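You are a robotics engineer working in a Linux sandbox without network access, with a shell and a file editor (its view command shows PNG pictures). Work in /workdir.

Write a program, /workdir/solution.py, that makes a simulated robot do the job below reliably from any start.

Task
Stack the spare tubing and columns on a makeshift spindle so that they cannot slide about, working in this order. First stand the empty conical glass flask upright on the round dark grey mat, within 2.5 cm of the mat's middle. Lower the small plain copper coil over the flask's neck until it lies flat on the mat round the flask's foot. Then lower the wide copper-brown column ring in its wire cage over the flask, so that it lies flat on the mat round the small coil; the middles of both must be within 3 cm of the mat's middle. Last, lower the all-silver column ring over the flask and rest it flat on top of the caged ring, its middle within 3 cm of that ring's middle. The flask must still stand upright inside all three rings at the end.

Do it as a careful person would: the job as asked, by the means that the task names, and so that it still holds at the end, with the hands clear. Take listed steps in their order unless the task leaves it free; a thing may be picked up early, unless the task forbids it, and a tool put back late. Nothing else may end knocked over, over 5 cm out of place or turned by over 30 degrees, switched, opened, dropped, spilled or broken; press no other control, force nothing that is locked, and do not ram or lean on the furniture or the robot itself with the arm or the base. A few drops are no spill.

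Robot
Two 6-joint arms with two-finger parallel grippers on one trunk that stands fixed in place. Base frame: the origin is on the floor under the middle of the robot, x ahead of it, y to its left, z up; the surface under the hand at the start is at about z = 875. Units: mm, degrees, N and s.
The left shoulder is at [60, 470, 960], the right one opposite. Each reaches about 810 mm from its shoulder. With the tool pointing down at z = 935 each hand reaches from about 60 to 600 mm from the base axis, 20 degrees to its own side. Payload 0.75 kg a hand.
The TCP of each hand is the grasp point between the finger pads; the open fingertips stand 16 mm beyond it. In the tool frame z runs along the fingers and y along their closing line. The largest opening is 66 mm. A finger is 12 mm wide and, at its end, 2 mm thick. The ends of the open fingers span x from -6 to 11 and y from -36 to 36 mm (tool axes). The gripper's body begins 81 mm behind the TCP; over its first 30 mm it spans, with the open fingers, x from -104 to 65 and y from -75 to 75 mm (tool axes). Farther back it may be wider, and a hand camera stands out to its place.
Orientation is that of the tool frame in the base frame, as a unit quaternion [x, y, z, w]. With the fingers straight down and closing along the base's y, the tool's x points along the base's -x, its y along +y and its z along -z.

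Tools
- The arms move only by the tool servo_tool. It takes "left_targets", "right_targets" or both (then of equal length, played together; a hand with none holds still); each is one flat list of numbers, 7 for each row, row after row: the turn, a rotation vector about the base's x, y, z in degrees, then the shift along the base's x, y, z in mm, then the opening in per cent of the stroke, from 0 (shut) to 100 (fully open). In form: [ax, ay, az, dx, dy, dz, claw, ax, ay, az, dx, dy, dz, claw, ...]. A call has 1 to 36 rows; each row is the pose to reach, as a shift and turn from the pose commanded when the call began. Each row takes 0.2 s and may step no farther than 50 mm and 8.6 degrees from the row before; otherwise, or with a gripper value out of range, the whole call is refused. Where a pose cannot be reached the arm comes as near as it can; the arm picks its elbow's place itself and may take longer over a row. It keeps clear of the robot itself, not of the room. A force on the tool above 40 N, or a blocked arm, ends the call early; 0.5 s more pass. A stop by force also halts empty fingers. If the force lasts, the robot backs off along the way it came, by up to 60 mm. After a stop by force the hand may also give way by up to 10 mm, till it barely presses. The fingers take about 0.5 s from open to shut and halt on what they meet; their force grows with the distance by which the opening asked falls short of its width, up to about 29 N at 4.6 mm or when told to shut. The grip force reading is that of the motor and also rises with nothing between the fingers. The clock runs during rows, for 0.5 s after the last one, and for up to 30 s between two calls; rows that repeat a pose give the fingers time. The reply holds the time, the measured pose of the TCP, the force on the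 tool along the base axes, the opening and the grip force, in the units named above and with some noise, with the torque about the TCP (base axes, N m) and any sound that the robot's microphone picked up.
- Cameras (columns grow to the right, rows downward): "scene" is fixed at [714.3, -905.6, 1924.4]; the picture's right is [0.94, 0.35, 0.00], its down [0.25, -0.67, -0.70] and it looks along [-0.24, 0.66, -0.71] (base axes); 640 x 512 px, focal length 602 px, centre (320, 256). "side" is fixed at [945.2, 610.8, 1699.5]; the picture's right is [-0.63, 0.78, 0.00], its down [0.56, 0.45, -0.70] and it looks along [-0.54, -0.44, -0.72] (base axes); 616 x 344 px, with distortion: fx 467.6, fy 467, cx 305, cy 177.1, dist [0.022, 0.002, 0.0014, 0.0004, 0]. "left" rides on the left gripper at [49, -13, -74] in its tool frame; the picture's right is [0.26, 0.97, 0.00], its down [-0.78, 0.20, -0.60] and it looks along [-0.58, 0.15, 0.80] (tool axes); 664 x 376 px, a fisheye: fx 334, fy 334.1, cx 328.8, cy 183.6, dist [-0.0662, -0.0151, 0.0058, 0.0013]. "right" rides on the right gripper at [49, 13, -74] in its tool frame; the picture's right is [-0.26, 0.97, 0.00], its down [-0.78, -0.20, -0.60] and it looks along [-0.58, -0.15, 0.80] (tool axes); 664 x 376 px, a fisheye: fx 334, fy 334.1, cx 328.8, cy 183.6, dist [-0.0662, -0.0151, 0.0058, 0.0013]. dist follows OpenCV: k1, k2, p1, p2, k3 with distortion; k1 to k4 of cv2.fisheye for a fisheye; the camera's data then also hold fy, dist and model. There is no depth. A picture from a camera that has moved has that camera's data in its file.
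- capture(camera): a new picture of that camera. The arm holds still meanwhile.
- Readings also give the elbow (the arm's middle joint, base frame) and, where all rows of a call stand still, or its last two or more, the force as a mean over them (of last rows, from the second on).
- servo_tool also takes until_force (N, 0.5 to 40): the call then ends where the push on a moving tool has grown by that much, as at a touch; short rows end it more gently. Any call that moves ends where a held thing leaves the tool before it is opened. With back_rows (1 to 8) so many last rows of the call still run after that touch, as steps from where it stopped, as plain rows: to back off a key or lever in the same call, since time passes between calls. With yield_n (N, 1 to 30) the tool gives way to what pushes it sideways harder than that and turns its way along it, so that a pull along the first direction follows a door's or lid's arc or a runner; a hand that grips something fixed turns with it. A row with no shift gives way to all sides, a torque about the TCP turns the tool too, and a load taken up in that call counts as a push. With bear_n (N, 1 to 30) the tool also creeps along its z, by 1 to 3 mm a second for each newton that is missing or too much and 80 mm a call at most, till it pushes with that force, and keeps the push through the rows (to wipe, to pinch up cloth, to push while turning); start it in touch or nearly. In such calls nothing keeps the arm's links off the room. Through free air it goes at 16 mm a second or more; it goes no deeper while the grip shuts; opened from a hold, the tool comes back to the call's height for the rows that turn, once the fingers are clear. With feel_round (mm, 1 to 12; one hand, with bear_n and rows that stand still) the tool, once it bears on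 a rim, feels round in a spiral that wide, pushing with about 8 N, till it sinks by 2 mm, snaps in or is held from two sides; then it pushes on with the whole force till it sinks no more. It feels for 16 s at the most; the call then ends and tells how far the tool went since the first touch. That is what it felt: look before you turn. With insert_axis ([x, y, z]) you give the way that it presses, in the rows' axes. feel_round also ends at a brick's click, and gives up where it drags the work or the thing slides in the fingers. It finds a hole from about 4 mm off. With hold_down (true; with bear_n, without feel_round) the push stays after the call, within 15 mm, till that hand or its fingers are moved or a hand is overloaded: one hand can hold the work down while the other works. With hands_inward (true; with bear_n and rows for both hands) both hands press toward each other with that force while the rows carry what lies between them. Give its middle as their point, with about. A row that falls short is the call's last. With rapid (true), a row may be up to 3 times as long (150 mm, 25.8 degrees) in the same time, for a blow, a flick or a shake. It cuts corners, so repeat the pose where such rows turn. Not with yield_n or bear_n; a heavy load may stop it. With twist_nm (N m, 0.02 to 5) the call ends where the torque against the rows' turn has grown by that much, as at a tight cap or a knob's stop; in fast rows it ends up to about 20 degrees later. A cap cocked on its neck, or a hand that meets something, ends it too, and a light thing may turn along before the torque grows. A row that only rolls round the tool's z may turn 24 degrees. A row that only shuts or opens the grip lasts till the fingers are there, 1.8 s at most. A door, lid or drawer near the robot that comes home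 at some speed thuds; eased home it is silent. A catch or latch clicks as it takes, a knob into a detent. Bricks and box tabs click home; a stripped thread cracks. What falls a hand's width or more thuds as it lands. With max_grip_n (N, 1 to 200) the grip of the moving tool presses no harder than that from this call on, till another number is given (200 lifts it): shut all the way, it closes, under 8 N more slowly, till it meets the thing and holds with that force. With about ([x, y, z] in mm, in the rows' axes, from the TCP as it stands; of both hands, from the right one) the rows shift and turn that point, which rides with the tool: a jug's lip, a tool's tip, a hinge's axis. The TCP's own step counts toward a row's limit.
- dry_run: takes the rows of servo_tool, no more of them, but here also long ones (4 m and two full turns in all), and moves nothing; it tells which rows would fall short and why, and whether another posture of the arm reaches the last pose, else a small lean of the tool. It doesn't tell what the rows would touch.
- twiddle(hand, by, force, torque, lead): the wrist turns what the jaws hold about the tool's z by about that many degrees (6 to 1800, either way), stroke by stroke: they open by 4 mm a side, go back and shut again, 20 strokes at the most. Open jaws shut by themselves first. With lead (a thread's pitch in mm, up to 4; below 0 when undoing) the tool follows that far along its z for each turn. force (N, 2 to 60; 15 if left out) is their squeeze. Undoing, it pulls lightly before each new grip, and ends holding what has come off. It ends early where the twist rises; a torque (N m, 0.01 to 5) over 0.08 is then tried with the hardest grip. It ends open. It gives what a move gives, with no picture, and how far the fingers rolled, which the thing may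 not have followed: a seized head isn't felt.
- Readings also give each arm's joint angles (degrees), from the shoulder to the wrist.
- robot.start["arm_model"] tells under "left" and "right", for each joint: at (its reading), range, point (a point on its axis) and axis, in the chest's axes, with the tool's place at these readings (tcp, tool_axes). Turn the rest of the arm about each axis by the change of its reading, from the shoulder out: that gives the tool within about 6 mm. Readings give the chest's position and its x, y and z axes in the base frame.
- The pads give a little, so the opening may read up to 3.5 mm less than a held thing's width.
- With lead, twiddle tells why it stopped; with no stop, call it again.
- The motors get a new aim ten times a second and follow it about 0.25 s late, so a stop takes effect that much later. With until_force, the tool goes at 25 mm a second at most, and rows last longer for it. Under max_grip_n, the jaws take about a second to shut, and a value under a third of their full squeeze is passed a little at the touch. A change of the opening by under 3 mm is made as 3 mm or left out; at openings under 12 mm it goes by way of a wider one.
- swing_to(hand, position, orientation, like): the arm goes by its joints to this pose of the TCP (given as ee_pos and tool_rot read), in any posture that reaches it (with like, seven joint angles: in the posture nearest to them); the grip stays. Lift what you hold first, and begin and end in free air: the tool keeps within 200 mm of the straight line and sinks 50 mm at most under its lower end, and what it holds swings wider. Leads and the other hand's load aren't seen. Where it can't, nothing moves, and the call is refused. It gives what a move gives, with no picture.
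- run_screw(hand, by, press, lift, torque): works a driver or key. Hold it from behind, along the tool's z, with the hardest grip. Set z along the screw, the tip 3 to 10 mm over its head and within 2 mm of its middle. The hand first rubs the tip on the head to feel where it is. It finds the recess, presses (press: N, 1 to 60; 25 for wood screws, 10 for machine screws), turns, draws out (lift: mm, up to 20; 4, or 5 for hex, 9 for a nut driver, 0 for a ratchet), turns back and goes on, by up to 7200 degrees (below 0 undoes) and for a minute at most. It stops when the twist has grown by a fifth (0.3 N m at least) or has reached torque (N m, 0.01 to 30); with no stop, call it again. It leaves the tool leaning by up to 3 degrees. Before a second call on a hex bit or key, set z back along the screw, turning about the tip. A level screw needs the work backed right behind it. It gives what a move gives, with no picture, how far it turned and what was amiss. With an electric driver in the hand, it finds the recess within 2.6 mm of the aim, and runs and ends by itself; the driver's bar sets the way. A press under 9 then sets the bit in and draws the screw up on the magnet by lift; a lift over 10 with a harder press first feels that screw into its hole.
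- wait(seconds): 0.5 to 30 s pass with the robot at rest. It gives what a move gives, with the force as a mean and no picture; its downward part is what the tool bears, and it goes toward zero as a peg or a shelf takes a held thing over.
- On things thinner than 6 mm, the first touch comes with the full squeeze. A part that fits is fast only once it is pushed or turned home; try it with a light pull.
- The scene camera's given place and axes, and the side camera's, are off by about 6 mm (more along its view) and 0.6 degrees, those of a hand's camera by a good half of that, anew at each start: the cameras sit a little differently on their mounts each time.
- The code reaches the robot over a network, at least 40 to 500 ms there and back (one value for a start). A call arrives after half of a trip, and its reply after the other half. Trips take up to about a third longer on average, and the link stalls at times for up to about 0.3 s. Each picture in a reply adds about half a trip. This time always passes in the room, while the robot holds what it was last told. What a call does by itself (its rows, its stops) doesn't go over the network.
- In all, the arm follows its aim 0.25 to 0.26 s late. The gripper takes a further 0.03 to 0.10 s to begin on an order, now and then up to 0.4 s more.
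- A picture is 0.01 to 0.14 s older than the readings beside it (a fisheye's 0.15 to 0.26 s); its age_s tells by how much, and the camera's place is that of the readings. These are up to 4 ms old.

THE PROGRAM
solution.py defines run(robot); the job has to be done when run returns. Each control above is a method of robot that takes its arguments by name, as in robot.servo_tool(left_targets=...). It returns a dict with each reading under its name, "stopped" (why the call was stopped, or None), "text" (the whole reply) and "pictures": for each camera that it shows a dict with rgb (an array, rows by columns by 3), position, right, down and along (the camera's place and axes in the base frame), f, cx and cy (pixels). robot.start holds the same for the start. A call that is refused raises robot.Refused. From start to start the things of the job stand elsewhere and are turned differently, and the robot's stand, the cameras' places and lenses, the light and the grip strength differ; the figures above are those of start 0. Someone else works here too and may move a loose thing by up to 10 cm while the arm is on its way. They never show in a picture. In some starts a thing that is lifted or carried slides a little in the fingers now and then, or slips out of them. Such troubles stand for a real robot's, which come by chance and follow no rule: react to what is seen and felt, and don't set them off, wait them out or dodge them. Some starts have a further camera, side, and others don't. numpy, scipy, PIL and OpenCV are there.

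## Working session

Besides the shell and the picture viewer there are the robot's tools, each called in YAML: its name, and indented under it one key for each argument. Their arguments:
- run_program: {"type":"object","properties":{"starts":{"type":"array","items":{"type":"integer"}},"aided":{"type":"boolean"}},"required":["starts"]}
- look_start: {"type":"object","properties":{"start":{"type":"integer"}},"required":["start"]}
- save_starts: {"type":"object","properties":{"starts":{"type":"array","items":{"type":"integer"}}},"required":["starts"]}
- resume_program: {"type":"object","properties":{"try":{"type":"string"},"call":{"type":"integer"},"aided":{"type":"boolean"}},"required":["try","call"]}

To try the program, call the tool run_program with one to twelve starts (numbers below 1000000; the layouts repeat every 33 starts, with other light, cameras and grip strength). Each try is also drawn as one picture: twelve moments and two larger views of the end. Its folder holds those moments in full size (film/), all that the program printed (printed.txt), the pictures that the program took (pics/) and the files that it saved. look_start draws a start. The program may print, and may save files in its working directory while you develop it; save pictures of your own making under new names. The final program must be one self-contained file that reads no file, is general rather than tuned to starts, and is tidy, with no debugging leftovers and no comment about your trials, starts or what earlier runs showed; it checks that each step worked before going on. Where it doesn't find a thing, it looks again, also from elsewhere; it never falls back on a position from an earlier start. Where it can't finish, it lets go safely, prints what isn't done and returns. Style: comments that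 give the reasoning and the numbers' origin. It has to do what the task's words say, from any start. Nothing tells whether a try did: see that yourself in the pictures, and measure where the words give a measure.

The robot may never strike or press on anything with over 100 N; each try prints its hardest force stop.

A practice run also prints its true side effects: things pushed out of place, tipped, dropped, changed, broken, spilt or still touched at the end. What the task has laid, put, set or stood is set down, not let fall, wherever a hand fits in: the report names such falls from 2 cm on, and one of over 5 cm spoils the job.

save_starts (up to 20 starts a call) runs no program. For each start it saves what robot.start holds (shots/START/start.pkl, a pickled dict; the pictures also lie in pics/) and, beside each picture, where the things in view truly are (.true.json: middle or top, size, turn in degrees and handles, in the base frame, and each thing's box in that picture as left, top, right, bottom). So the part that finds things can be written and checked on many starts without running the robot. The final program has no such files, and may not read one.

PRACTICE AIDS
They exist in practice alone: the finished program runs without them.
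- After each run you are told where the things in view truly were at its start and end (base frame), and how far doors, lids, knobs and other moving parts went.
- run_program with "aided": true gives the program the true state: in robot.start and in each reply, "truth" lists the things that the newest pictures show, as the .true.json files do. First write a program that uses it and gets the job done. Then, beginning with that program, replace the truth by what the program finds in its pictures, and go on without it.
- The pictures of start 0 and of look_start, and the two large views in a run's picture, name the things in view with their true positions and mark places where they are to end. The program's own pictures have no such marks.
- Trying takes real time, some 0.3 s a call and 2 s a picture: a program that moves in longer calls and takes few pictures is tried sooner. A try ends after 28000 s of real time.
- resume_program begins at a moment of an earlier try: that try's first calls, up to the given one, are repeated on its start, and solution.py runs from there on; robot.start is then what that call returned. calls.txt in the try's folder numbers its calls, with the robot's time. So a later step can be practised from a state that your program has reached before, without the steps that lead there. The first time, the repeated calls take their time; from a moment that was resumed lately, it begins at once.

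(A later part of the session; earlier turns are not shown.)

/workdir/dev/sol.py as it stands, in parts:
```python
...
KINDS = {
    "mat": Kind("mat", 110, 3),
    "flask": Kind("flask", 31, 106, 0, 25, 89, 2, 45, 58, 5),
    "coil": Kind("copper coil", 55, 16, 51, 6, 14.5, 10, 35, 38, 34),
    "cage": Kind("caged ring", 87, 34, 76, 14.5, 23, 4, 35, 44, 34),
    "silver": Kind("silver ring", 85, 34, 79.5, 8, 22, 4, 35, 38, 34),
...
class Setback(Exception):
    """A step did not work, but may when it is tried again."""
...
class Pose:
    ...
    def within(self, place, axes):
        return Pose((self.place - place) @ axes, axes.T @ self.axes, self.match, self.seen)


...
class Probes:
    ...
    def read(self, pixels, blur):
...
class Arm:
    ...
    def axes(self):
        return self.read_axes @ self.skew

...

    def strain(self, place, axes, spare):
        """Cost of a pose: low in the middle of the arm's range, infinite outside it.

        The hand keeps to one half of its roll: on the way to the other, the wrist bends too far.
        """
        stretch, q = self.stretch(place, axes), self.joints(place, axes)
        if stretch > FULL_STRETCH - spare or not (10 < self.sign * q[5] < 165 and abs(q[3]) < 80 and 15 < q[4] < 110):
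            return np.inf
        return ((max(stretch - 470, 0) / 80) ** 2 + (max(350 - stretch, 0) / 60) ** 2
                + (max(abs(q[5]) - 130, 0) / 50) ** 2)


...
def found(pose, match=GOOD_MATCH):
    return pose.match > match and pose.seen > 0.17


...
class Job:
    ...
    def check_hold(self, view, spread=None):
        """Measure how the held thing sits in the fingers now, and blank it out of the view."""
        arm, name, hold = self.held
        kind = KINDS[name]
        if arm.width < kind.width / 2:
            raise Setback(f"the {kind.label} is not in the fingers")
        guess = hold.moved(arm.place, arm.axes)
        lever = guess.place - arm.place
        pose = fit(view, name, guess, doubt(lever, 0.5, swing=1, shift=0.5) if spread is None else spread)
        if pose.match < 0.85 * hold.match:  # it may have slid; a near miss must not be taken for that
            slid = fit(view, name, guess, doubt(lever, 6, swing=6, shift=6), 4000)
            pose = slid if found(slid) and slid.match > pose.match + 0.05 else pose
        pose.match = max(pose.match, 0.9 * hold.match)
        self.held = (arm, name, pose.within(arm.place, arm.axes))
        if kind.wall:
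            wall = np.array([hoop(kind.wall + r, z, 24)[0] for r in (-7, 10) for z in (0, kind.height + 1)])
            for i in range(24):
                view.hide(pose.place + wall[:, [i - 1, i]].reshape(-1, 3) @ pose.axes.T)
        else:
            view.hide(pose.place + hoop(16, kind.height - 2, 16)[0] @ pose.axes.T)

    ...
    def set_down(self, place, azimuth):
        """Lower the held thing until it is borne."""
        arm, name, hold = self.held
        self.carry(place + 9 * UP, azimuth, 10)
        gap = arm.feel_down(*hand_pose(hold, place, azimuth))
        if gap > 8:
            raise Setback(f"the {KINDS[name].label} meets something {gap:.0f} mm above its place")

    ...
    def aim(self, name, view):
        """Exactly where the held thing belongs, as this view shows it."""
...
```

```bash
cd /workdir; sed -n 860,1300p dev/sol.py; cat dev/rp.py
```

```text
    # ----------------------------------------------------------------------------- planning

    def plan(self, arm, name, hold, place, lift=60, spare=0, axis=UP):
        """(cost, azimuth) of the best way to hold a thing at a place and up to `lift` above it."""
        roll = arm.joints(arm.place, arm.axes)[5]
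        others = [(pose.place, KINDS[other]) for other, pose in self.things.items() if other not in (name, "mat")]
        options = []
        for azimuth in range(0, 360, 5):
            low, axes = hand_pose(hold, place, azimuth, axis)
            cost = arm.strain(low, axes, spare) + arm.strain(low + lift * UP, axes, spare)
            cost += abs(arm.joints(low, axes)[5] - roll) / 200
            points = low + HAND @ axes.T
            cost += (max(BENCH + 5 - points[:, 2].min(), 0) / 3) ** 2
            for middle, kind in others:
                if apart(middle, place) > 30:
                    beside = kind.radius + 30 - apart(points, middle)
                    above = middle[2] + kind.height + 20 - points[:, 2]
                    cost += (max(np.minimum(beside, above).max(), 0) / 10) ** 2
                elif kind.radius < KINDS[name].wall:  # a finger has to fit in between it and the ring
                    cost += (max(kind.radius + 20 - apart(low, middle), 0) / 4) ** 2
            # Racks and the press stand behind the things, so the hand keeps to the robot's side.
            cost += (max(points[:, 0].max() - place[0] - 30, 0) / 30) ** 2
            options.append((cost, azimuth))
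        return min(options)

    def azimuth(self, arm, name, hold, place, lift=60, axis=UP):
        cost, azimuth = self.plan(arm, name, hold, place, lift, 0, axis)
        if not np.isfinite(cost):
            raise Setback(f"the {arm.side} hand does not reach that far with the {KINDS[name].label}")
        return azimuth

    def cost(self, arm, name, place, lift=60, axis=UP):
        """As seen from afar, when 15 mm of reach are kept in hand for the error of the place."""
        return self.plan(arm, name, arm.usual_hold(name), place, lift, 15, axis)[0]

    def goal(self, name):
        """Roughly where a thing belongs, and how far above that it has to get first."""
        if name == "flask":
            return at_height(self.things["mat"].place, BENCH + 3), KINDS[name].headroom
        return at_height(self.things["flask"].place, BENCH + RESTS_AT[name]), OVER_LIP + 3 - RESTS_AT[name]

    def free_place(self, name, arms):
        """A free spot off the mat, not far from the thing, that these arms reach."""
        mat, start, radius = self.things["mat"].place, self.things[name].place, KINDS[name].radius
        # The bench is known to be there, and clear of clutter, as far as the things themselves reach.
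        near = min(pose.place[0] - KINDS[n].radius for n, pose in self.things.items())
        far = mat[0] + KINDS["mat"].radius
        options = []
        for distance in np.array([100, 120, 140, 220, 300, 340]) + radius:
            for angle in range(0, 360, 10):
                place = at_height(mat + distance * about_z(angle)[:, 0], BENCH)
                if near < place[0] - radius and place[0] + radius < far and abs(place[1]) + radius < 620 and all(
                        apart(pose.place, place) > KINDS[n].radius + radius + 20
                        for n, pose in self.things.items() if n not in (name, "mat")):
                    cost = sum(self.cost(arm, name, place) for arm in arms) + apart(place, start) / 100
                    options.append((cost, *place))
        if not options or not np.isfinite(min(options)[0]):
            raise Setback(f"there is no free spot within reach for the {KINDS[name].label}")
        return np.array(min(options)[1:])

    def clear_height(self, place, axes):
        """The least height of the TCP at which the hand and what it holds clear all else here."""
        _, name, hold = self.held
        kind, points = KINDS[name], HAND @ axes.T
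        droop = kind.radius * np.linalg.norm((axes @ hold.axes)[:2, 2])  # of its lowest edge, when it is tilted
        underside = axes @ hold.place - droop * UP
        heights = [BENCH + kind.headroom + 10 - underside[2]]
        for other, pose in self.things.items():
            # A place that the other hand or a fixed camera has measured may be off by 25 mm.  To
            # brush the low coil does no harm, though, while a higher way is a risk to the flask.
            top, radius = pose.place[2] + KINDS[other].height, KINDS[other].radius + 25 * (other != "coil")
            if other != name:
                heights.extend(top + 15 - points[apart(place + points, pose.place) < radius + 15, 2])
                # A touch tips the flask over, and play in the joints can tilt a ring by 7 degrees,
                # which lowers its far side by a quarter of its radius.
                berth = kind.radius / 4 * (other == "flask")
                if apart(place + underside, pose.place) < radius + kind.radius + berth:
                    heights.append(top + kind.headroom + berth - underside[2])
        return max(heights)

    # ------------------------------------------------------------------------------- moving

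    def park(self, arm):
        """Fold an arm in front of its shoulder, out of the other's way and the cameras' view."""
        place = arm.shoulder + [260, 0, 140]
        if np.linalg.norm(arm.place - place) > 60:
            arm.rise(TRAVEL)
            arm.move(place, about_z(-60 * arm.sign) @ FINGERS_DOWN, step=35)

    def make_way(self, arm):
        for other in self.arms:
            if other is not arm:
                self.park(other)

    def pick(self, arm, name):
        kind, hold = KINDS[name], arm.usual_hold(name)

        def grip_pose(azimuth):
            pose = self.things[name]
            target, axes = hand_pose(hold, pose.place, azimuth, axis)
            target = pose.place + turn(between(axis, pose.axes[:, 2])) @ (target - pose.place)
            if name == "silver" and "cage" in self.pile and apart(pose.place, self.things["cage"].place) < 40:
                target = target + 9 * UP  # less deep, or the fingertips catch the cage too
            return target, axes

        self.make_way(arm)
        # Look from high up, from just above it and with the fingers round it: it may have been moved.
        # To a hand that is tilted unawares it seems to shift on the way down, hence two looks from just
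        # above.  The open fingers have 15 mm of room on each side.
        for _ in range(5):
            arm.rise(TRAVEL)
            place, axis = self.things[name].place, self.things[name].rest_axis
            nested = any(apart(place, self.things[n].place) < kind.wall for n in self.pile if n != name)
            arm.opening = kind.width + 18 if nested else kind.opening
            azimuth = self.azimuth(arm, name, hold, place, axis=axis)
            for height, allowed in ((None, 40), (45, 40), (45, 12), (0, 12)):
                aimed, (target, axes) = self.things[name].place, grip_pose(azimuth)
                if height is None:
                    arm.move(arm.within_reach(at_height(target, TRAVEL), axes), axes, step=35)
                else:
                    arm.settle(target + height * axis, axes, *((25, 5) if height else (12, 3)))
                pose = self.sight(arm, name)
                if apart(pose.place, aimed) > allowed or np.linalg.norm(between(axis, pose.rest_axis)) > 15:
                    break
            else:
                break
        else:
            raise Setback(f"the {kind.label} is not where it was seen a moment before")
        target, axes = grip_pose(azimuth)
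        if name == "coil":  # it is so low that the fingertips go right down, and only just off the bench again
            arm.feel_down(target - 4.5 * UP, axes)
            for _ in range(3):
                arm.move(at_height(target, arm.place[2] + 1.5), axes)
                if arm.push < 3:
                    break
        elif np.linalg.norm(target - arm.place) > 3:
            arm.settle(target, axes)
        pose = self.things[name]
        hold = pose.within(arm.place, arm.axes)
        arm.grip(0)
        if arm.width < kind.width / 2 and name in self.astray:  # a poor match was taken for it
            raise self.miss(name)
        if not kind.width / 2 < arm.width < kind.width + 12:
            raise Setback(f"the fingers shut to {arm.width:.0f} mm, which is not the {kind.label}")
        self.held, self.fumbles = (arm, name, hold), 0
        if name in self.pile:
            self.pile.remove(name)
        arm.move(arm.place + 15 * UP, step=8)
        # The pads turn a ring a little as they shut, until its wall lies flat between them.
        self.check_hold(arm.look(), doubt(pose.place - target, 2, swing=6, shift=3))

    def route(self, place, azimuth):
        """Poses that take the held thing to above a place, all the way no higher than need be: it may slip."""
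        arm, _, hold = self.held
        target, axes = hand_pose(hold, place, azimuth)
        way = [(arm.place, arm.axes)] + arm.line(at_height(target, arm.place[2]), axes, 22, hold.place)
        heights = np.array([self.clear_height(*pose) for pose in way])
        heights = np.minimum(np.maximum.accumulate(heights), np.maximum.accumulate(heights[::-1])[::-1])
        path, z = [], arm.place[2]
        for (point, axes), here, ahead in zip(way, heights, [*heights[1:], heights[-1]]):
            z = max(here, z - 25) if path else z
            path.append((at_height(point, z), axes))
            while z < max(here, ahead - 10) - 1:  # straight up before what is in the way
                z = min(z + 25, max(here, ahead))
                path.append((at_height(point, z), axes))
        return [(arm.within_reach(point, axes), axes) for point, axes in path[1:]]

    def travel(self, place, azimuth):
        arm, name, _ = self.held
        for _ in range(40):
            path = self.route(place, azimuth)
            # Once it has slid down, the flask's foot pushes the mat along, so it is looked at every 40 mm.
            stage = [pose for pose in path if name != "flask" or apart(pose[0], arm.place) < 40]
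            arm.follow(stage)
            if len(stage) == len(path):
                return
            self.check_hold(arm.look())
        raise Setback(f"the {arm.side} hand makes no headway")

    def carry(self, place, azimuth, step):
        """Take the held thing straight to a place near by, level."""
        arm, _, hold = self.held
        arm.settle(*hand_pose(hold, place, azimuth), step, 4)

    def set_down(self, place, azimuth):
        """Lower the held thing until it is borne."""
        arm, name, hold = self.held
        self.carry(place + 9 * UP, azimuth, 10)
        gap = arm.feel_down(*hand_pose(hold, place, azimuth))
        if gap > 8:
            raise Setback(f"the {KINDS[name].label} meets something {gap:.0f} mm above its place")

    def let_go(self, z):
        """Open the fingers round what now rests at this height, and draw them out."""
        arm, name, hold = self.held
        self.things[name], self.held = lying_at(hold.moved(arm.place, arm.axes).place, z), None
        self.astray.discard(name)
        arm.grip(arm.width + (20 if name == "flask" else 10))
        arm.move(arm.place + 45 * UP, step=12)
        arm.rise(TRAVEL + 20)

    def put_on_bench(self, place):
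        arm, name, hold = self.held
        azimuth = self.azimuth(arm, name, hold, place)
        self.travel(place, azimuth)
        self.check_hold(arm.look())
        self.set_down(place, azimuth)
        self.let_go(BENCH)

    def put_aside(self):
        if self.held is not None:
            arm, name, hold = self.held
            self.things[name] = hold.moved(arm.place, arm.axes)
            self.put_on_bench(self.free_place(name, [arm]))

    def fetch(self, name):
        """Pick a thing up with a hand that can stack it; the other hand passes it on if need be."""
        pose = self.things[name]
        take = [self.cost(arm, name, pose.place, axis=pose.rest_axis) for arm in self.arms]
        put = [self.cost(arm, name, *self.goal(name)) for arm in self.arms]
        giver = taker = self.arms[int(np.argmin(np.add(take, put)))]
        if not np.isfinite(np.add(take, put).min()):
            # Beyond the reach of both, the nearer hand has a try: the cost keeps some reach in hand.
            giver, taker = (min(zip(costs, [apart(arm.shoulder, place) for arm in self.arms], self.arms))[2]
                            for costs, place in ((take, pose.place), (put, self.goal(name)[0])))
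        if giver is not taker:
            spot = self.free_place(name, self.arms)
            self.pick(giver, name)
            self.put_on_bench(spot)
        self.pick(taker, name)

    def aim(self, name, view):
        """Exactly where the held thing belongs, as this view shows it."""
        arm, _, hold = self.held
        if name == "flask":
            return self.things["mat"].place + 3 * UP
        middle = flask = self.things["flask"].place
        if name != "coil":
            below = ORDER[ORDER.index(name) - 1]
            ring = self.refind(view, below, Pose(flask, np.eye(3)), tip=0.7, slide=7, shift=1.5)
            if not found(ring):
                raise Setback(f"the {KINDS[below].label} is not seen round the flask")
            if name == "silver":
                return at_height(ring.place, flask[2] + KINDS["cage"].height)
            middle = (flask + ring.place) / 2
        # The coil has 17 mm of play round the foot, the caged ring 15 round the coil.  Part of it goes
        # to the finger inside, and part to the gripper's rail, which passes 12 mm behind the neck.
        outward = -np.sign(hold.place[1]) * arm.axes[:, 1]
        backward = unit(at_height(-arm.axes[:, 2], 0))
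        return at_height(middle + 4 * outward + 5 * backward, flask[2])

    def stack(self):
        """Put the held thing in its place in the stack."""
        arm, name, _ = self.held
        anchor = "mat" if name == "flask" else "flask"
        # Stop short, back from the goal and toward the fingers by these shares of a ring's radius (for
        # the flask, of the coil's): from there neither the held thing nor the fingers hide much of it.
        radius = KINDS[name].wall or KINDS["coil"].wall
        for back, aside in ((0.85, 0.55), (0.75, 0.7)) * 2:
            aimed, lift = self.goal(name)
            azimuth = self.azimuth(arm, name, self.held[2], aimed, lift)
            self.travel(aimed + radius * about_z(azimuth) @ [back, -arm.sign * aside, 0], azimuth)
            view = arm.look()
            self.check_hold(view)
            pose = self.find_near(view, anchor, self.things[anchor])
            if found(pose):
                pose = arm.level_by(view, pose)
                moved = apart(pose.place, aimed) > 35  # the two hands' measurements differ by up to 25
                if moved and anchor == "flask":
                    raise Setback("the flask has been moved from its place on the mat")
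                self.things[anchor] = pose
                if not moved:
                    break
        else:
            raise self.miss(anchor)
        place = self.aim(name, view)
        if name != "flask":
            foot = self.things["flask"].place[2]
            self.carry(at_height(place, foot + OVER_LIP), azimuth, 25)
            # Look once more with the ring round the neck, where there is still much room.
            self.carry(at_height(place, foot + 58), azimuth, 15)
            view = arm.look()
            self.check_hold(view)
            place = self.aim(name, view)
        self.set_down(place, azimuth)
        self.pile.append(name)
        self.let_go(place[2])
        fault = self.inspect(arm)
        if fault:
            raise Setback(fault)

    # ------------------------------------------------------------------------- the whole job

    def work(self):
        """Go on from the present state until the stack stands."""
        while self.sound < len(ORDER):
            name = ORDER[self.sound]
            if self.lost - self.astray:
                self.survey()
            if self.lost or self.shaken or (self.held is not None and self.held[1] != name):
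                self.put_aside()
            if self.lost:
                self.sweep()
            for needed in ("mat", "flask", name):
                if needed in self.lost:
                    raise Setback(f"the {KINDS[needed].label} is nowhere to be seen")
            # What has fallen on or near the mat, and what lies over a misplaced thing, has to go first.
            in_the_way = self.pile[self.sound + 1:] + [
                other for other in ORDER if other in self.astray - self.lost - {name}
                and apart(self.things[other].place, self.things["mat"].place) < 250]
            if self.shaken:
                if self.pile:
                    self.inspect(self.nearest_arm(self.things["flask"].place))
                self.shaken = False
            elif in_the_way:
                self.fetch(in_the_way[-1])
                self.shaken = True
            else:
                if self.held is None:
                    self.fetch(name)
                self.stack()

    def take_stock(self):
        """After a setback: let what has fallen come to rest, and draw an empty hand clear."""
        reply = self.robot.wait(seconds=1)
        for arm in self.arms:
            arm.take_readings(reply)
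        if self.held is not None:
            arm, name, hold = self.held
            self.fumbles += 1
            if arm.width < KINDS[name].width / 2:
                self.things[name], self.held = lying_at(hold.moved(arm.place, arm.axes).place), None
                if KINDS[name].wall:
                    self.astray.add(name)
                    self.lost.add(name)
            # A fall may upset the stack, and a fault in it may be what keeps a thing from its place.
            self.shaken |= self.held is None or self.fumbles > 1
        for arm in self.free_arms():
            if arm.place[2] < TRAVEL - 20:
                arm.grip(arm.width + 10)
                arm.rise(TRAVEL, step=15)

    def lower_here(self):
        """The last resort for a held thing: straight down until it is borne."""
        if self.held is not None:
            arm, _, hold = self.held
            arm.feel_down(arm.place - (hold.moved(arm.place, arm.axes).place[2] - BENCH) * UP, arm.axes)
            self.let_go(BENCH)

    def withdraw(self):
        for arm in self.free_arms():
            self.park(arm)


def run(robot):
    job, setbacks = Job(robot), []

    def attempt(*steps):
        try:
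            for step in steps:
                step()
            return True
        except (Setback, robot.Refused) as why:
            print("Setback:", why)
            setbacks.append("".join(filter(str.isalpha, str(why))))  # the same, whatever the figures
            return False

    done = attempt(job.work)
    # The same setback over and over will not go away, and each new try is a risk to what stands.
    while not done and len(setbacks) < 16 and setbacks.count(setbacks[-1]) < 4:
        done = attempt(job.take_stock, job.work)
    if not done and not attempt(job.take_stock, job.put_aside):
        attempt(job.take_stock, job.lower_here)
    attempt(job.withdraw)
    if done:
        print("The stack stands.")
    else:
        print("Not done, or not seen to be right:", ", ".join(KINDS[name].label for name in ORDER[job.sound:]))
import sys,pickle,json,cv2,numpy as np
sys.path.insert(0,'/workdir/dev');import sol,wrap
from scipy.spatial.transform import Rotation as R
np.set_printoptions(suppress=True,precision=1)
st=pickle.load(open('shots/222/start.pkl','rb'));D='runs/032_start222/pics/'
def cam(p): return np.array(p['position'],float),R.from_matrix(np.array([p['right'],p['down'],p['along']],float).T).as_matrix()
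o,A=cam(st['pictures']['right']);T=R.from_quat(st['right_tool_rot']).as_matrix();oc=T.T@(o-st['right_ee_pos']);Ac=T.T@A
class Rb:
    start=st
    def capture(s,camera): return {'pictures':{camera:s.p}}
rb=Rb();job=sol.Job(rb);arm=job.arms[1]
def at(n,w):
    p=json.load(open(D+f'{n}_right.json'));p['rgb']=cv2.imread(D+f'{n}_right.png')[:,:,::-1];rb.p=p
    o,A=cam(p);arm.read_axes=A@Ac.T;arm.place=o-arm.read_axes@oc;arm.width=w
ims=[]
f0=sol.fit
def fit(view,name,guess,spread,*a):
    r=f0(view,name,guess,spread,*a)
    print('  ',name,r.place,'d',r.place-guess.place,'tilt',sol.between(sol.UP,r.axes[:,2])[:2],'m %.2f s %.2f'%(r.match,r.seen))
    if not hasattr(view,'im'): view.im=cv2.resize(rb.p['rgb'][:,:,::-1],None,fx=1.5,fy=1.5)
    wrap.draw(view,name,r,view.im,(0,255,0) if r.match>.22 else (0,0,255));return r
sol.fit=fit
def keep(v):
    m=cv2.resize(v.visible,v.im.shape[1::-1]);im=v.im.astype(float);im[...,0]+=90*(1-m);ims.append(np.uint8(im.clip(0,255)))
job.things={'mat':sol.lying_at([411,-183]),'flask':sol.lying_at([409,-186],878),'coil':sol.lying_at([410,-190],878),'cage':sol.lying_at([408,-189],878),'silver':sol.lying_at([391,-415])}
job.lost=set();job.pile=['flask','coil','cage']
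for n in (220,222,224,228):
    print(n);at(n,38);job.sight(arm,'silver')
pose=job.things['silver'];job.held=(arm,'silver',pose.within(arm.place,arm.axes));t=arm.place
print(231);at(231,8);v=arm.look();job.check_hold(v,sol.doubt(pose.place-t,2,swing=6,shift=3));keep(v)
for n,first in ((233,1),(237,0),(240,1),(243,1),(247,0)):
    print(n);at(n,8);v=arm.look();job.check_hold(v);print('   hold',job.held[2].place)
    try:
        if first:
            p=job.find_near(v,'flask',job.things['flask'])
            if not sol.found(p): continue
            job.things['flask']=arm.level_by(v,p)
        job.aim('silver',v)
    except sol.Setback as e: print('!!',e)
    keep(v)
cv2.imwrite('dev/tmp.png',np.vstack([im[:,:700] for im in ims[1:3]]))
```

```bash
cd /workdir; python - <<'E'
s=open('dev/sol.py').read()
old='''            pose = slid if found(slid) and slid.match > pose.match + 0.05 else pose
'''
new='''            if found(slid) and slid.match > pose.match + 0.05 and arm.could_hold(name, slid):
                pose = slid
'''
assert old in s; s=s.replace(old,new)
old='''    def strain(self, place, axes, spare):
'''
new='''    def could_hold(self, name, pose):
        """A thing slides and turns along the pads, but across them it has only the play of their rubber."""
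        hold = pose.within(self.place, self.axes)
        return abs(abs(hold.place[1]) - KINDS[name].wall) < 10 and abs(hold.axes[1, 2]) < np.sin(np.radians(7))

    def strain(self, place, axes, spare):
'''
assert old in s; s=s.replace(old,new)
old='''        """Exactly where the held thing belongs, as this view shows it."""
'''
new='''        """Exactly where the held thing belongs, as this view shows it; None if the ring below does not show."""
'''
assert old in s; s=s.replace(old,new)
old='''                raise Setback(f"the {KINDS[below].label} is not seen round the flask")
            if name == "silver":
'''
new='''                return None
            if name == "silver":
'''
assert old in s; s=s.replace(old,new)
old='''        place = self.aim(name, view)
        if name != "flask":
'''
new='''        place = self.aim(name, view)
        if place is None:
            raise Setback(f"the ring that comes before the {KINDS[name].label} is not seen round the flask")
        if name != "flask":
'''
assert old in s; s=s.replace(old,new)
old='''            place = self.aim(name, view)
        self.set_down(place, azimuth)
'''
new='''            nearer = self.aim(name, view)  # from here the held ring may hide the one below
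            place = place if nearer is None else nearer
        self.set_down(place, azimuth)
'''
assert old in s; s=s.replace(old,new)
open('dev/sol.py','w').write(s)
E
awk 'length>120' dev/sol.py; python dev/rp.py
```

```text
220
   silver [ 402.4 -416.8  888.2] d [11.4 -1.8 13.2] tilt [-2.2 -1.3] m 0.38 s 0.56
222
   silver [ 398.4 -406.7  876.7] d [-1.6  4.4 -0.6] tilt [ 0.8 -2.5] m 0.40 s 0.55
224
   silver [ 396.  -407.5  874.4] d [1.  0.2 0.6] tilt [0.1 0. ] m 0.38 s 0.59
228
   silver [ 396.6 -406.3  873. ] d [ 0.7  1.5 -1.6] tilt [-0.5 -0.1] m 0.38 s 0.56
231
   silver [ 391.6 -403.1  881.9] d [-4.4  2.1 -2.8] tilt [-3.6  0.8] m 0.20 s 0.47
   silver [ 392.1 -401.8  887.4] d [-3.9  3.4  2.7] tilt [ 0.8 -0.5] m 0.38 s 0.48
233
   silver [ 340.1 -139.2 1034.5] d [ 0.4 -2.8 -3.2] tilt [-2.7  1.1] m 0.21 s 0.46
   silver [ 346.7 -143.4 1036.8] d [ 7.  -7.  -0.9] tilt [-2.7  5.4] m 0.18 s 0.47
   hold [-15.2 -76.5  24.1]
   flask [ 410.5 -178.4  872.5] d [ 1.5  7.6 -5.5] tilt [-1.  1.] m 0.47 s 0.82
   cage [ 414.1 -177.1  874.2] d [ 0.4 -2.2 -0.6] tilt [-0.4 -0.4] m 0.38 s 0.39
237
   silver [ 411.2 -179.3  935.1] d [ 0.4 -0.4 -0.2] tilt [-1.3 -0.6] m 0.15 s 0.46
   silver [ 399.8 -167.2  913.1] d [-11.   11.7 -22.2] tilt [-5.7 14.6] m 0.25 s 0.40
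   hold [-14.8 -76.6  24.6]
   cage [ 410.1 -178.   872.7] d [-3.6 -3.1 -2.1] tilt [-0.5 -0.8] m 0.51 s 0.29
240
   silver [ 347.3 -161.9 1059. ] d [ 0.4 -0.3  0.4] tilt [  7.6 -14.3] m 0.15 s 0.47
   silver [ 349.3 -161.3 1056.9] d [ 2.4  0.3 -1.8] tilt [  7.8 -16.8] m 0.17 s 0.47
   hold [-14.2 -76.8  24.6]
   flask [ 412.2 -170.2  875.2] d [-1.5  4.6  0.4] tilt [-1.   0.4] m 0.56 s 0.50
   cage [ 410.6 -170.9  880. ] d [-3.  -4.   2.9] tilt [ 0.7 -1.2] m 0.36 s 0.28
243
   silver [ 419.4 -190.6  953.5] d [-0.3  0.5 -0.7] tilt [  7.8 -15.2] m 0.16 s 0.46
   silver [ 418.3 -190.2  959. ] d [-1.3  0.9  4.7] tilt [ 12.5 -14.5] m 0.17 s 0.48
   hold [-15.  -76.7  24.9]
   flask [ 448.7 -185.8  879.5] d [ 35.1 -18.9   2.5] tilt [-0.6 -4.8] m 0.15 s 0.41
   flask [ 450.4 -211.5  871.2] d [15.3 14.8 -5.8] tilt [ 5.2 -1.5] m 0.14 s 0.60
   flask [ 478.1 -211.8  865.2] d [ 13.    2.6 -11.8] tilt [1.2 1.3] m 0.11 s 0.65
   flask [ 458.6 -190.   873.8] d [ 5.5 -5.7 -3.2] tilt [1.6 0.1] m 0.10 s 0.65
247
   silver [ 411.4 -397.6  958.8] d [-0.  -0.7  0.3] tilt [ -5.2 -18.6] m 0.14 s 0.46
   silver [ 410.5 -396.   963.3] d [-1.   1.   4.8] tilt [ -2.5 -20.6] m 0.25 s 0.46
   hold [-13.  -77.5  20.4]
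   cage [ 413.6 -166.8  877. ] d [0. 0. 0.] tilt [0. 0.] m 0.00 s 0.00
```

```bash
cd /workdir; cp dev/sol.py solution.py; cp dev/sol.py dev/sol_033.py; ls dev/provoke.json 2>/dev/null; python -c "import ast;ast.parse(open('solution.py').read())"; python -m pyflakes solution.py 2>&1 | head
```

```text
python3.13: No module named pyflakes
```

run_program:
  starts: [222,223,224,225,226,227,228,229,230,231,232,233]
  aided: false

```text
start 222: the program ran to its end; ended at 265 s after 193 calls; force stops 0; side effects: none; picture: runs/035_start222/film.png
truly, at the start (base frame, mm): conical flask middle [463.0, 147.0, 928.0], turned -84.0 degrees; mouse mat middle [411.0, -183.0, 876.0], turned -86.0 degrees; tubing coil middle [318.0, 94.0, 883.0], turned 34.0 degrees; capillary column middle [398.0, 372.0, 892.0], turned 78.0 degrees; packed column middle [391.0, -415.0, 892.0], turned -169.0 degrees; crimp cap middle [580.0, -180.0, 958.0], turned -90.0 degrees; autosampler vial middle [568.0, -75.0, 896.0], turned -90.0 degrees; centrifuge tube middle [594.0, 158.0, 938.0], turned -90.0 degrees; centrifuge tube middle [594.0, 262.0, 938.0], turned -90.0 degrees; autosampler vial middle [568.0, -9.0, 896.0], turned -90.0 degrees; crimp cap middle [580.0, -220.0, 958.0], turned -90.0 degrees; headspace vial middle [580.0, -180.0, 918.0], turned -90.0 degrees; autosampler vial middle [568.0, 35.0, 896.0], turned -90.0 degrees; headspace vial middle [580.0, -220.0, 918.0], turned -90.0 degrees; crimp cap middle [580.0, -260.0, 958.0], turned -90.0 degrees; vial rack middle [590.0, -20.0, 885.0], turned -90.0 degrees
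truly, at the end (base frame, mm): conical flask middle [409.0, -183.0, 931.0], turned -135.0 degrees; mouse mat middle [411.0, -183.0, 876.0], turned -86.0 degrees; tubing coil middle [408.0, -186.0, 886.0], turned 36.0 degrees; capillary column middle [409.0, -188.0, 895.0], turned 10.0 degrees; packed column middle [415.0, -201.0, 929.0], turned -136.0 degrees; crimping ram middle [630.0, -460.0, 1028.0], slid to -0.0 (shut 0.0, open 45.0); marker pen middle [555.0, 560.0, 884.0], turned -86.0 degrees; vortex mixer speed dial middle [595.0, 458.0, 911.0], turned to 0.0 degrees (shut 0.0, open 240.0); crimping press lever middle [633.0, -505.0, 1242.0], turned to -0.0 degrees (shut 0.0, open 65.0); crimp cap middle [580.0, -260.0, 958.0], turned -90.0 degrees; block heater heat dial middle [564.0, 668.0, 917.0], turned to 0.0 degrees (shut 0.0, open 270.0); headspace vial middle [580.0, -260.0, 918.0], turned -90.0 degrees; centrifuge tube middle [594.0, 262.0, 938.0], turned -90.0 degrees; crimp cap middle [580.0, -220.0, 958.0], turned -90.0 degrees; vial upper drawer middle [440.0, -365.0, 734.0], slid to 0.0 (shut 0.0, open 360.0); headspace vial middle [580.0, -220.0, 918.0], turned -90.0 degrees
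truly, parts that move: crimping ram slides from 0 (shut) to 45 (open) mm: -0 at the start, -0 to -0 on the way, -0 at the end; crimping press lever turns from 0 (shut) to 65 (open) degrees: -0 at the start, -0 to -0 on the way, -0 at the end; vortex mixer speed dial turns from 0 (shut) to 240 (open) degrees: 0 at the start, 0 to 0 on the way, 0 at the end; block heater heat dial turns from 0 (shut) to 270 (open) degrees: 0 at the start, 0 to 0 on the way, 0 at the end; sample prep upper drawer slides from 0 (shut) to 360 (open) mm: 0 at the start, 0 to 0 on the way, 0 at the end; vial upper drawer slides from 0 (shut) to 360 (open) mm: 0 at the start, 0 to 0 on the way, 0 at the end; vortex mixer cup slides from 0 (shut) to 3 (open) mm: -0 at the start, -0 to -0 on the way, -0 at the end; block heater power switch turns from 0 (shut) to 20 (open) degrees: -0 at the start, -0 to -0 on the way, -0 at the end
The stack stands.

start 223: the program ran to its end; ended at 183 s after 127 calls; force stops 0; side effects: none; picture: runs/035_start223/film.png
truly, at the start (base frame, mm): conical flask middle [490.0, 160.0, 928.0], turned -90.0 degrees; mouse mat middle [390.0, 0.0, 876.0], turned -90.0 degrees; tubing coil middle [385.0, 173.0, 883.0], turned 90.0 degrees; capillary column middle [450.0, 463.0, 892.0], turned -89.0 degrees; packed column middle [392.0, -295.0, 892.0], turned 70.0 degrees; centrifuge tube middle [594.0, 362.0, 938.0], turned -90.0 degrees; centrifuge tube middle [594.0, 258.0, 938.0], turned -90.0 degrees; tube rack middle [620.0, 310.0, 905.0], turned -90.0 degrees; centrifuge tube middle [646.0, 362.0, 938.0], turned -90.0 degrees; centrifuge tube middle [646.0, 258.0, 938.0], turned -90.0 degrees; autosampler vial middle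 [568.0, 135.0, 896.0], turned -90.0 degrees; crimp cap middle [580.0, -80.0, 958.0], turned -90.0 degrees; crimp cap middle [580.0, -120.0, 958.0], turned -90.0 degrees; crimp cap middle [580.0, -160.0, 958.0], turned -90.0 degrees; headspace vial middle [580.0, -80.0, 918.0], turned -90.0 degrees; headspace vial middle [580.0, -120.0, 918.0], turned -90.0 degrees
truly, at the end (base frame, mm): conical flask middle [391.0, 4.0, 931.0], turned -125.0 degrees; mouse mat middle [390.0, 0.0, 876.0], turned -90.0 degrees; tubing coil middle [389.0, 8.0, 886.0], turned 92.0 degrees; capillary column middle [388.0, 11.0, 895.0], turned 159.0 degrees; packed column middle [391.0, 13.0, 929.0], turned 150.0 degrees; crimping ram middle [630.0, -360.0, 1028.0], slid to -0.0 (shut 0.0, open 45.0); crimping press lever middle [633.0, -405.0, 1242.0], turned to -0.0 degrees (shut 0.0, open 65.0); centrifuge tube middle [594.0, 362.0, 938.0], turned -90.0 degrees; vortex mixer speed dial middle [595.0, 558.0, 911.0], turned to 0.0 degrees (shut 0.0, open 240.0); sample reader scan key middle [593.0, -618.0, 898.0], slid to -0.0 (shut 0.0, open 2.0); marker pen middle [555.0, 660.0, 884.0], turned -86.0 degrees; centrifuge tube middle [646.0, 362.0, 938.0], turned -90.0 degrees; centrifuge tube middle [594.0, 258.0, 938.0], turned -90.0 degrees; bench cloth middle [377.0, -782.0, 876.0], its own corners [[266.0, -668.0, 876.0], [261.0, -885.0, 877.0], [481.0, -892.0, 876.0], [486.0, -674.0, 877.0]], 100% lying open; tube rack middle [620.0, 310.0, 905.0], turned -90.0 degrees; vortex mixer cup middle [700.0, 530.0, 973.0], slid to -0.0 (shut 0.0, open 3.0)
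truly, parts that move: crimping ram slides from 0 (shut) to 45 (open) mm: -0 at the start, -0 to -0 on the way, -0 at the end; crimping press lever turns from 0 (shut) to 65 (open) degrees: -0 at the start, -0 to -0 on the way, -0 at the end; vortex mixer speed dial turns from 0 (shut) to 240 (open) degrees: 0 at the start, 0 to 0 on the way, 0 at the end; sample reader scan key slides from 0 (shut) to 2 (open) mm: -0 at the start, -0 to -0 on the way, -0 at the end; sample prep upper drawer slides from 0 (shut) to 360 (open) mm: 0 at the start, 0 to 0 on the way, 0 at the end; vortex mixer cup slides from 0 (shut) to 3 (open) mm: -0 at the start, -0 to -0 on the way, -0 at the end; block heater power switch turns from 0 (shut) to 20 (open) degrees: -0 at the start, -0 to -0 on the way, -0 at the end; sample prep lower drawer slides from 0 (shut) to 360 (open) mm: 0 at the start, 0 to 0 on the way, 0 at the end
The stack stands.

start 224: the program ran to its end; ended at 300 s after 160 calls; force stops 0; side effects: none; picture: runs/035_start224/film.png
truly, at the start (base frame, mm): conical flask middle [540.0, 160.0, 928.0], turned -90.0 degrees; mouse mat middle [459.0, -19.0, 876.0], turned 80.0 degrees; tubing coil middle [427.0, 208.0, 883.0], turned -86.0 degrees; capillary column middle [427.0, 429.0, 892.0], turned -44.0 degrees; packed column middle [495.0, -243.0, 892.0], turned 81.0 degrees; centrifuge tube middle [644.0, 362.0, 938.0], turned -90.0 degrees; centrifuge tube middle [644.0, 258.0, 938.0], turned -90.0 degrees; centrifuge tube middle [696.0, 362.0, 938.0], turned -90.0 degrees; tube rack middle [670.0, 310.0, 905.0], turned -90.0 degrees; crimp cap middle [630.0, -80.0, 958.0], turned -90.0 degrees; centrifuge tube middle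 [696.0, 258.0, 938.0], turned -90.0 degrees; crimp cap middle [630.0, -120.0, 958.0], turned -90.0 degrees; autosampler vial middle [618.0, 25.0, 896.0], turned -90.0 degrees; autosampler vial middle [618.0, 135.0, 896.0], turned -90.0 degrees; headspace vial middle [630.0, -80.0, 918.0], turned -90.0 degrees; crimp cap middle [630.0, -160.0, 958.0], turned -90.0 degrees
truly, at the end (base frame, mm): conical flask middle [464.0, -12.0, 931.0], turned -107.0 degrees; mouse mat middle [459.0, -19.0, 876.0], turned 80.0 degrees; tubing coil middle [459.0, -8.0, 886.0], turned -88.0 degrees; capillary column middle [457.0, -8.0, 895.0], turned -174.0 degrees; packed column middle [460.0, -5.0, 929.0], turned 156.0 degrees; crimping ram middle [680.0, -360.0, 1028.0], slid to -0.0 (shut 0.0, open 45.0); centrifuge tube middle [644.0, 362.0, 938.0], turned -90.0 degrees; crimping press lever middle [683.0, -405.0, 1242.0], turned to -0.0 degrees (shut 0.0, open 65.0); vortex mixer speed dial middle [645.0, 558.0, 911.0], turned to 0.0 degrees (shut 0.0, open 240.0); bench cloth middle [427.0, -782.0, 876.0], its own corners [[316.0, -668.0, 876.0], [311.0, -885.0, 877.0], [531.0, -892.0, 876.0], [536.0, -674.0, 877.0]], 100% lying open; marker pen middle [605.0, 660.0, 884.0], turned -86.0 degrees; sample reader scan key middle [643.0, -618.0, 898.0], slid to -0.0 (shut 0.0, open 2.0); centrifuge tube middle [644.0, 258.0, 938.0], turned -90.0 degrees; centrifuge tube middle [696.0, 362.0, 938.0], turned -90.0 degrees; tube rack middle [670.0, 310.0, 905.0], turned -90.0 degrees
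truly, parts that move: crimping ram slides from 0 (shut) to 45 (open) mm: -0 at the start, -0 to -0 on the way, -0 at the end; crimping press lever turns from 0 (shut) to 65 (open) degrees: -0 at the start, -0 to -0 on the way, -0 at the end; vortex mixer speed dial turns from 0 (shut) to 240 (open) degrees: 0 at the start, 0 to 0 on the way, 0 at the end; sample prep upper drawer slides from 0 (shut) to 360 (open) mm: 0 at the start, 0 to 0 on the way, 0 at the end; sample prep lower drawer slides from 0 (shut) to 360 (open) mm: 0 at the start, 0 to 0 on the way, 0 at the end; vortex mixer cup slides from 0 (shut) to 3 (open) mm: -0 at the start, -0 to -0 on the way, -0 at the end; sample reader scan key slides from 0 (shut) to 2 (open) mm: -0 at the start, -0 to -0 on the way, -0 at the end; vial upper drawer slides from 0 (shut) to 360 (open) mm: 0 at the start, 0 to 0 on the way, 0 at the end
Setback: the left arm was stopped: stopped in row 6 (left hand): the held thing left the tool; the commanded pose is now the measured one
Setback: the left arm was stopped: stopped in row 12 (left hand): the held thing left the tool; the commanded pose is now the measured one
The stack stands.

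start 225: the program ran to its end; ended at 315 s after 196 calls; force stops 0; side effects: none; picture: runs/035_start225/film.png
truly, at the start (base frame, mm): conical flask middle [470.0, 139.0, 928.0], turned -109.0 degrees; mouse mat middle [375.0, -143.0, 876.0], turned 151.0 degrees; tubing coil middle [322.0, 195.0, 883.0], turned -173.0 degrees; capillary column middle [377.0, 393.0, 892.0], turned -167.0 degrees; packed column middle [412.0, -462.0, 892.0], turned -24.0 degrees; centrifuge tube middle [594.0, 158.0, 938.0], turned -90.0 degrees; centrifuge tube middle [594.0, 262.0, 938.0], turned -90.0 degrees; crimp cap middle [580.0, -180.0, 958.0], turned -90.0 degrees; autosampler vial middle [568.0, -75.0, 896.0], turned -90.0 degrees; crimp cap middle [580.0, -220.0, 958.0], turned -90.0 degrees; autosampler vial middle [568.0, -9.0, 896.0], turned -90.0 degrees; autosampler vial middle [568.0, 35.0, 896.0], turned -90.0 degrees; headspace vial middle [580.0, -180.0, 918.0], turned -90.0 degrees; tube rack middle [620.0, 210.0, 905.0], turned -90.0 degrees; centrifuge tube middle [646.0, 158.0, 938.0], turned -90.0 degrees; crimp cap middle [580.0, -260.0, 958.0], turned -90.0 degrees
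truly, at the end (base frame, mm): conical flask middle [376.0, -142.0, 931.0], turned -159.0 degrees; mouse mat middle [375.0, -143.0, 876.0], turned 151.0 degrees; tubing coil middle [375.0, -143.0, 886.0], turned 163.0 degrees; capillary column middle [375.0, -144.0, 895.0], turned 140.0 degrees; packed column middle [379.0, -143.0, 929.0], turned 29.0 degrees; crimping ram middle [630.0, -460.0, 1028.0], slid to -0.0 (shut 0.0, open 45.0); marker pen middle [555.0, 560.0, 884.0], turned -86.0 degrees; vortex mixer speed dial middle [595.0, 458.0, 911.0], turned to 0.0 degrees (shut 0.0, open 240.0); crimping press lever middle [633.0, -505.0, 1242.0], turned to -0.0 degrees (shut 0.0, open 65.0); block heater power switch middle [574.0, 620.0, 919.0], turned to -0.0 degrees (shut 0.0, open 20.0); crimp cap middle [580.0, -260.0, 958.0], turned -90.0 degrees; block heater heat dial middle [564.0, 668.0, 917.0], turned to 0.0 degrees (shut 0.0, open 270.0); headspace vial middle [580.0, -260.0, 918.0], turned -90.0 degrees; centrifuge tube middle [594.0, 262.0, 938.0], turned -90.0 degrees; crimp cap middle [580.0, -220.0, 958.0], turned -90.0 degrees; vial upper drawer middle [440.0, -365.0, 734.0], slid to 0.0 (shut 0.0, open 360.0)
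truly, parts that move: crimping ram slides from 0 (shut) to 45 (open) mm: -0 at the start, -0 to -0 on the way, -0 at the end; crimping press lever turns from 0 (shut) to 65 (open) degrees: -0 at the start, -0 to -0 on the way, -0 at the end; vortex mixer speed dial turns from 0 (shut) to 240 (open) degrees: 0 at the start, 0 to 0 on the way, 0 at the end; block heater power switch turns from 0 (shut) to 20 (open) degrees: -0 at the start, -0 to -0 on the way, -0 at the end; block heater heat dial turns from 0 (shut) to 270 (open) degrees: 0 at the start, 0 to 0 on the way, 0 at the end; sample prep upper drawer slides from 0 (shut) to 360 (open) mm: 0 at the start, 0 to 0 on the way, 0 at the end; vortex mixer cup slides from 0 (shut) to 3 (open) mm: -0 at the start, -0 to -0 on the way, -0 at the end; vial upper drawer slides from 0 (shut) to 360 (open) mm: 0 at the start, 0 to 0 on the way, 0 at the end
Setback: the right arm was stopped: stopped in row 9 (right hand): the held thing left the tool; the commanded pose is now the measured one
The stack stands.

start 226: the program ran to its end; ended at 225 s after 125 calls; force stops 0; side effects: none; picture: runs/035_start226/film.png
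truly, at the start (base frame, mm): conical flask middle [455.0, 144.0, 928.0], turned -87.0 degrees; mouse mat middle [390.0, 0.0, 876.0], turned -90.0 degrees; tubing coil middle [309.0, 171.0, 883.0], turned 107.0 degrees; capillary column middle [382.0, 383.0, 892.0], turned -174.0 degrees; packed column middle [387.0, -342.0, 892.0], turned 102.0 degrees; centrifuge tube middle [594.0, 362.0, 938.0], turned -90.0 degrees; centrifuge tube middle [594.0, 258.0, 938.0], turned -90.0 degrees; tube rack middle [620.0, 310.0, 905.0], turned -90.0 degrees; centrifuge tube middle [646.0, 362.0, 938.0], turned -90.0 degrees; centrifuge tube middle [646.0, 258.0, 938.0], turned -90.0 degrees; autosampler vial middle [568.0, 135.0, 896.0], turned -90.0 degrees; crimp cap middle [580.0, -80.0, 958.0], turned -90.0 degrees; crimp cap middle [580.0, -120.0, 958.0], turned -90.0 degrees; headspace vial middle [580.0, -80.0, 918.0], turned -90.0 degrees; crimp cap middle [580.0, -160.0, 958.0], turned -90.0 degrees; autosampler vial middle [612.0, 135.0, 896.0], turned -90.0 degrees
truly, at the end (base frame, mm): conical flask middle [389.0, 0.0, 931.0], turned -114.0 degrees; mouse mat middle [390.0, 0.0, 876.0], turned -90.0 degrees; tubing coil middle [388.0, 3.0, 886.0], turned 54.0 degrees; capillary column middle [388.0, 4.0, 895.0], turned 76.0 degrees; packed column middle [390.0, 5.0, 929.0], turned 180.0 degrees; crimping ram middle [630.0, -360.0, 1028.0], slid to -0.0 (shut 0.0, open 45.0); centrifuge tube middle [594.0, 362.0, 938.0], turned -90.0 degrees; vortex mixer speed dial middle [595.0, 558.0, 911.0], turned to 0.0 degrees (shut 0.0, open 240.0); sample reader scan key middle [593.0, -618.0, 898.0], slid to -0.0 (shut 0.0, open 2.0); marker pen middle [555.0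, 660.0, 884.0], turned -86.0 degrees; centrifuge tube middle [646.0, 362.0, 938.0], turned -90.0 degrees; centrifuge tube middle [594.0, 258.0, 938.0], turned -90.0 degrees; bench cloth middle [377.0, -782.0, 876.0], its own corners [[266.0, -668.0, 876.0], [261.0, -885.0, 877.0], [481.0, -892.0, 876.0], [486.0, -674.0, 877.0]], 100% lying open; sample prep upper drawer middle [440.0, 510.0, 734.0], slid to 0.0 (shut 0.0, open 360.0); tube rack middle [620.0, 310.0, 905.0], turned -90.0 degrees; block heater power switch middle [574.0, 720.0, 919.0], turned to -0.0 degrees (shut 0.0, open 20.0)
truly, parts that move: crimping ram slides from 0 (shut) to 45 (open) mm: -0 at the start, -0 to -0 on the way, -0 at the end; vortex mixer speed dial turns from 0 (shut) to 240 (open) degrees: 0 at the start, 0 to 0 on the way, 0 at the end; sample reader scan key slides from 0 (shut) to 2 (open) mm: -0 at the start, -0 to -0 on the way, -0 at the end; sample prep upper drawer slides from 0 (shut) to 360 (open) mm: 0 at the start, 0 to 0 on the way, 0 at the end; vortex mixer cup slides from 0 (shut) to 3 (open) mm: -0 at the start, -0 to -0 on the way, -0 at the end; sample prep lower drawer slides from 0 (shut) to 360 (open) mm: 0 at the start, 0 to 0 on the way, 0 at the end; vial upper drawer slides from 0 (shut) to 360 (open) mm: 0 at the start, 0 to 0 on the way, 0 at the end; vial lower drawer slides from 0 (shut) to 360 (open) mm: 0 at the start, 0 to 0 on the way, 0 at the end
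The stack stands.

start 227: the program ran to its end; ended at 327 s after 180 calls; force stops 0; side effects: none; picture: runs/035_start227/film.png
truly, at the start (base frame, mm): conical flask middle [555.0, 81.0, 928.0], turned -104.0 degrees; mouse mat middle [443.0, -152.0, 876.0], turned -175.0 degrees; tubing coil middle [380.0, 88.0, 883.0], turned -33.0 degrees; capillary column middle [432.0, 277.0, 892.0], turned -167.0 degrees; packed column middle [401.0, -380.0, 892.0], turned -178.0 degrees; block heater heat dial middle [614.0, 668.0, 917.0], turned to 0.0 degrees (shut 0.0, open 270.0); crimp cap middle [630.0, -180.0, 958.0], turned -90.0 degrees; crimp cap middle [630.0, -220.0, 958.0], turned -90.0 degrees; block heater power switch middle [624.0, 620.0, 919.0], turned to -0.0 degrees (shut 0.0, open 20.0); crimp cap middle [630.0, -260.0, 958.0], turned -90.0 degrees; headspace vial middle [630.0, -180.0, 918.0], turned -90.0 degrees; headspace vial middle [630.0, -220.0, 918.0], turned -90.0 degrees; autosampler vial middle [618.0, -75.0, 896.0], turned -90.0 degrees; headspace vial middle [630.0, -260.0, 918.0], turned -90.0 degrees; marker pen middle [605.0, 560.0, 884.0], turned -86.0 degrees; autosampler vial middle [618.0, -9.0, 896.0], turned -90.0 degrees
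truly, at the end (base frame, mm): conical flask middle [444.0, -155.0, 931.0], turned -128.0 degrees; mouse mat middle [443.0, -152.0, 876.0], turned -175.0 degrees; tubing coil middle [436.0, -152.0, 886.0], turned -58.0 degrees; capillary column middle [435.0, -151.0, 895.0], turned 133.0 degrees; packed column middle [437.0, -147.0, 929.0], turned -128.0 degrees; crimping ram middle [680.0, -460.0, 1028.0], slid to -0.0 (shut 0.0, open 45.0); marker pen middle [605.0, 560.0, 884.0], turned -86.0 degrees; vortex mixer speed dial middle [645.0, 458.0, 911.0], turned to 0.0 degrees (shut 0.0, open 240.0); crimping press lever middle [683.0, -505.0, 1242.0], turned to -0.0 degrees (shut 0.0, open 65.0); block heater power switch middle [624.0, 620.0, 919.0], turned to -0.0 degrees (shut 0.0, open 20.0); block heater heat dial middle [614.0, 668.0, 917.0], turned to 0.0 degrees (shut 0.0, open 270.0); crimp cap middle [630.0, -260.0, 958.0], turned -90.0 degrees; centrifuge tube middle [644.0, 262.0, 938.0], turned -90.0 degrees; headspace vial middle [630.0, -260.0, 918.0], turned -90.0 degrees; vial upper drawer middle [490.0, -365.0, 734.0], slid to 0.0 (shut 0.0, open 360.0); crimp cap middle [630.0, -220.0, 958.0], turned -90.0 degrees
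truly, parts that move: block heater heat dial turns from 0 (shut) to 270 (open) degrees: 0 at the start, 0 to 0 on the way, 0 at the end; block heater power switch turns from 0 (shut) to 20 (open) degrees: -0 at the start, -0 to -0 on the way, -0 at the end; crimping ram slides from 0 (shut) to 45 (open) mm: -0 at the start, -0 to -0 on the way, -0 at the end; crimping press lever turns from 0 (shut) to 65 (open) degrees: -0 at the start, -0 to -0 on the way, -0 at the end; vial upper drawer slides from 0 (shut) to 360 (open) mm: 0 at the start, 0 to 0 on the way, 0 at the end; vortex mixer speed dial turns from 0 (shut) to 240 (open) degrees: 0 at the start, 0 to 0 on the way, 0 at the end; sample prep upper drawer slides from 0 (shut) to 360 (open) mm: 0 at the start, 0 to 0 on the way, 0 at the end; vial lower drawer slides from 0 (shut) to 360 (open) mm: 0 at the start, 0 to 0 on the way, 0 at the end
The stack stands.

start 228: the program ran to its end; ended at 194 s after 127 calls; force stops 0; side effects: none; picture: runs/035_start228/film.png
truly, at the start (base frame, mm): conical flask middle [474.0, 158.0, 928.0], turned 16.0 degrees; mouse mat middle [328.0, -8.0, 876.0], turned 1.0 degrees; tubing coil middle [337.0, 185.0, 883.0], turned 173.0 degrees; capillary column middle [434.0, 448.0, 892.0], turned 24.0 degrees; packed column middle [407.0, -254.0, 892.0], turned -145.0 degrees; crimping ram middle [630.0, -360.0, 1028.0], slid to -0.0 (shut 0.0, open 45.0); sample reader scan key middle [593.0, -618.0, 898.0], slid to -0.0 (shut 0.0, open 2.0); crimping press lever middle [633.0, -405.0, 1242.0], turned to -0.0 degrees (shut 0.0, open 65.0); sample reader middle [665.0, -580.0, 950.0], turned -90.0 degrees; bench cloth middle [377.0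, -782.0, 876.0], its own corners [[266.0, -668.0, 876.0], [261.0, -885.0, 877.0], [481.0, -892.0, 876.0], [486.0, -674.0, 877.0]], 100% lying open; used vial pot middle [550.0, -770.0, 930.0], turned -90.0 degrees; vial upper drawer middle [440.0, -265.0, 734.0], slid to 0.0 (shut 0.0, open 360.0); crimp cap middle [580.0, -160.0, 958.0], turned -90.0 degrees; centrifuge tube middle [594.0, 258.0, 938.0], turned -90.0 degrees; headspace vial middle [580.0, -160.0, 918.0], turned -90.0 degrees; autosampler vial middle [568.0, 135.0, 896.0], turned -90.0 degrees
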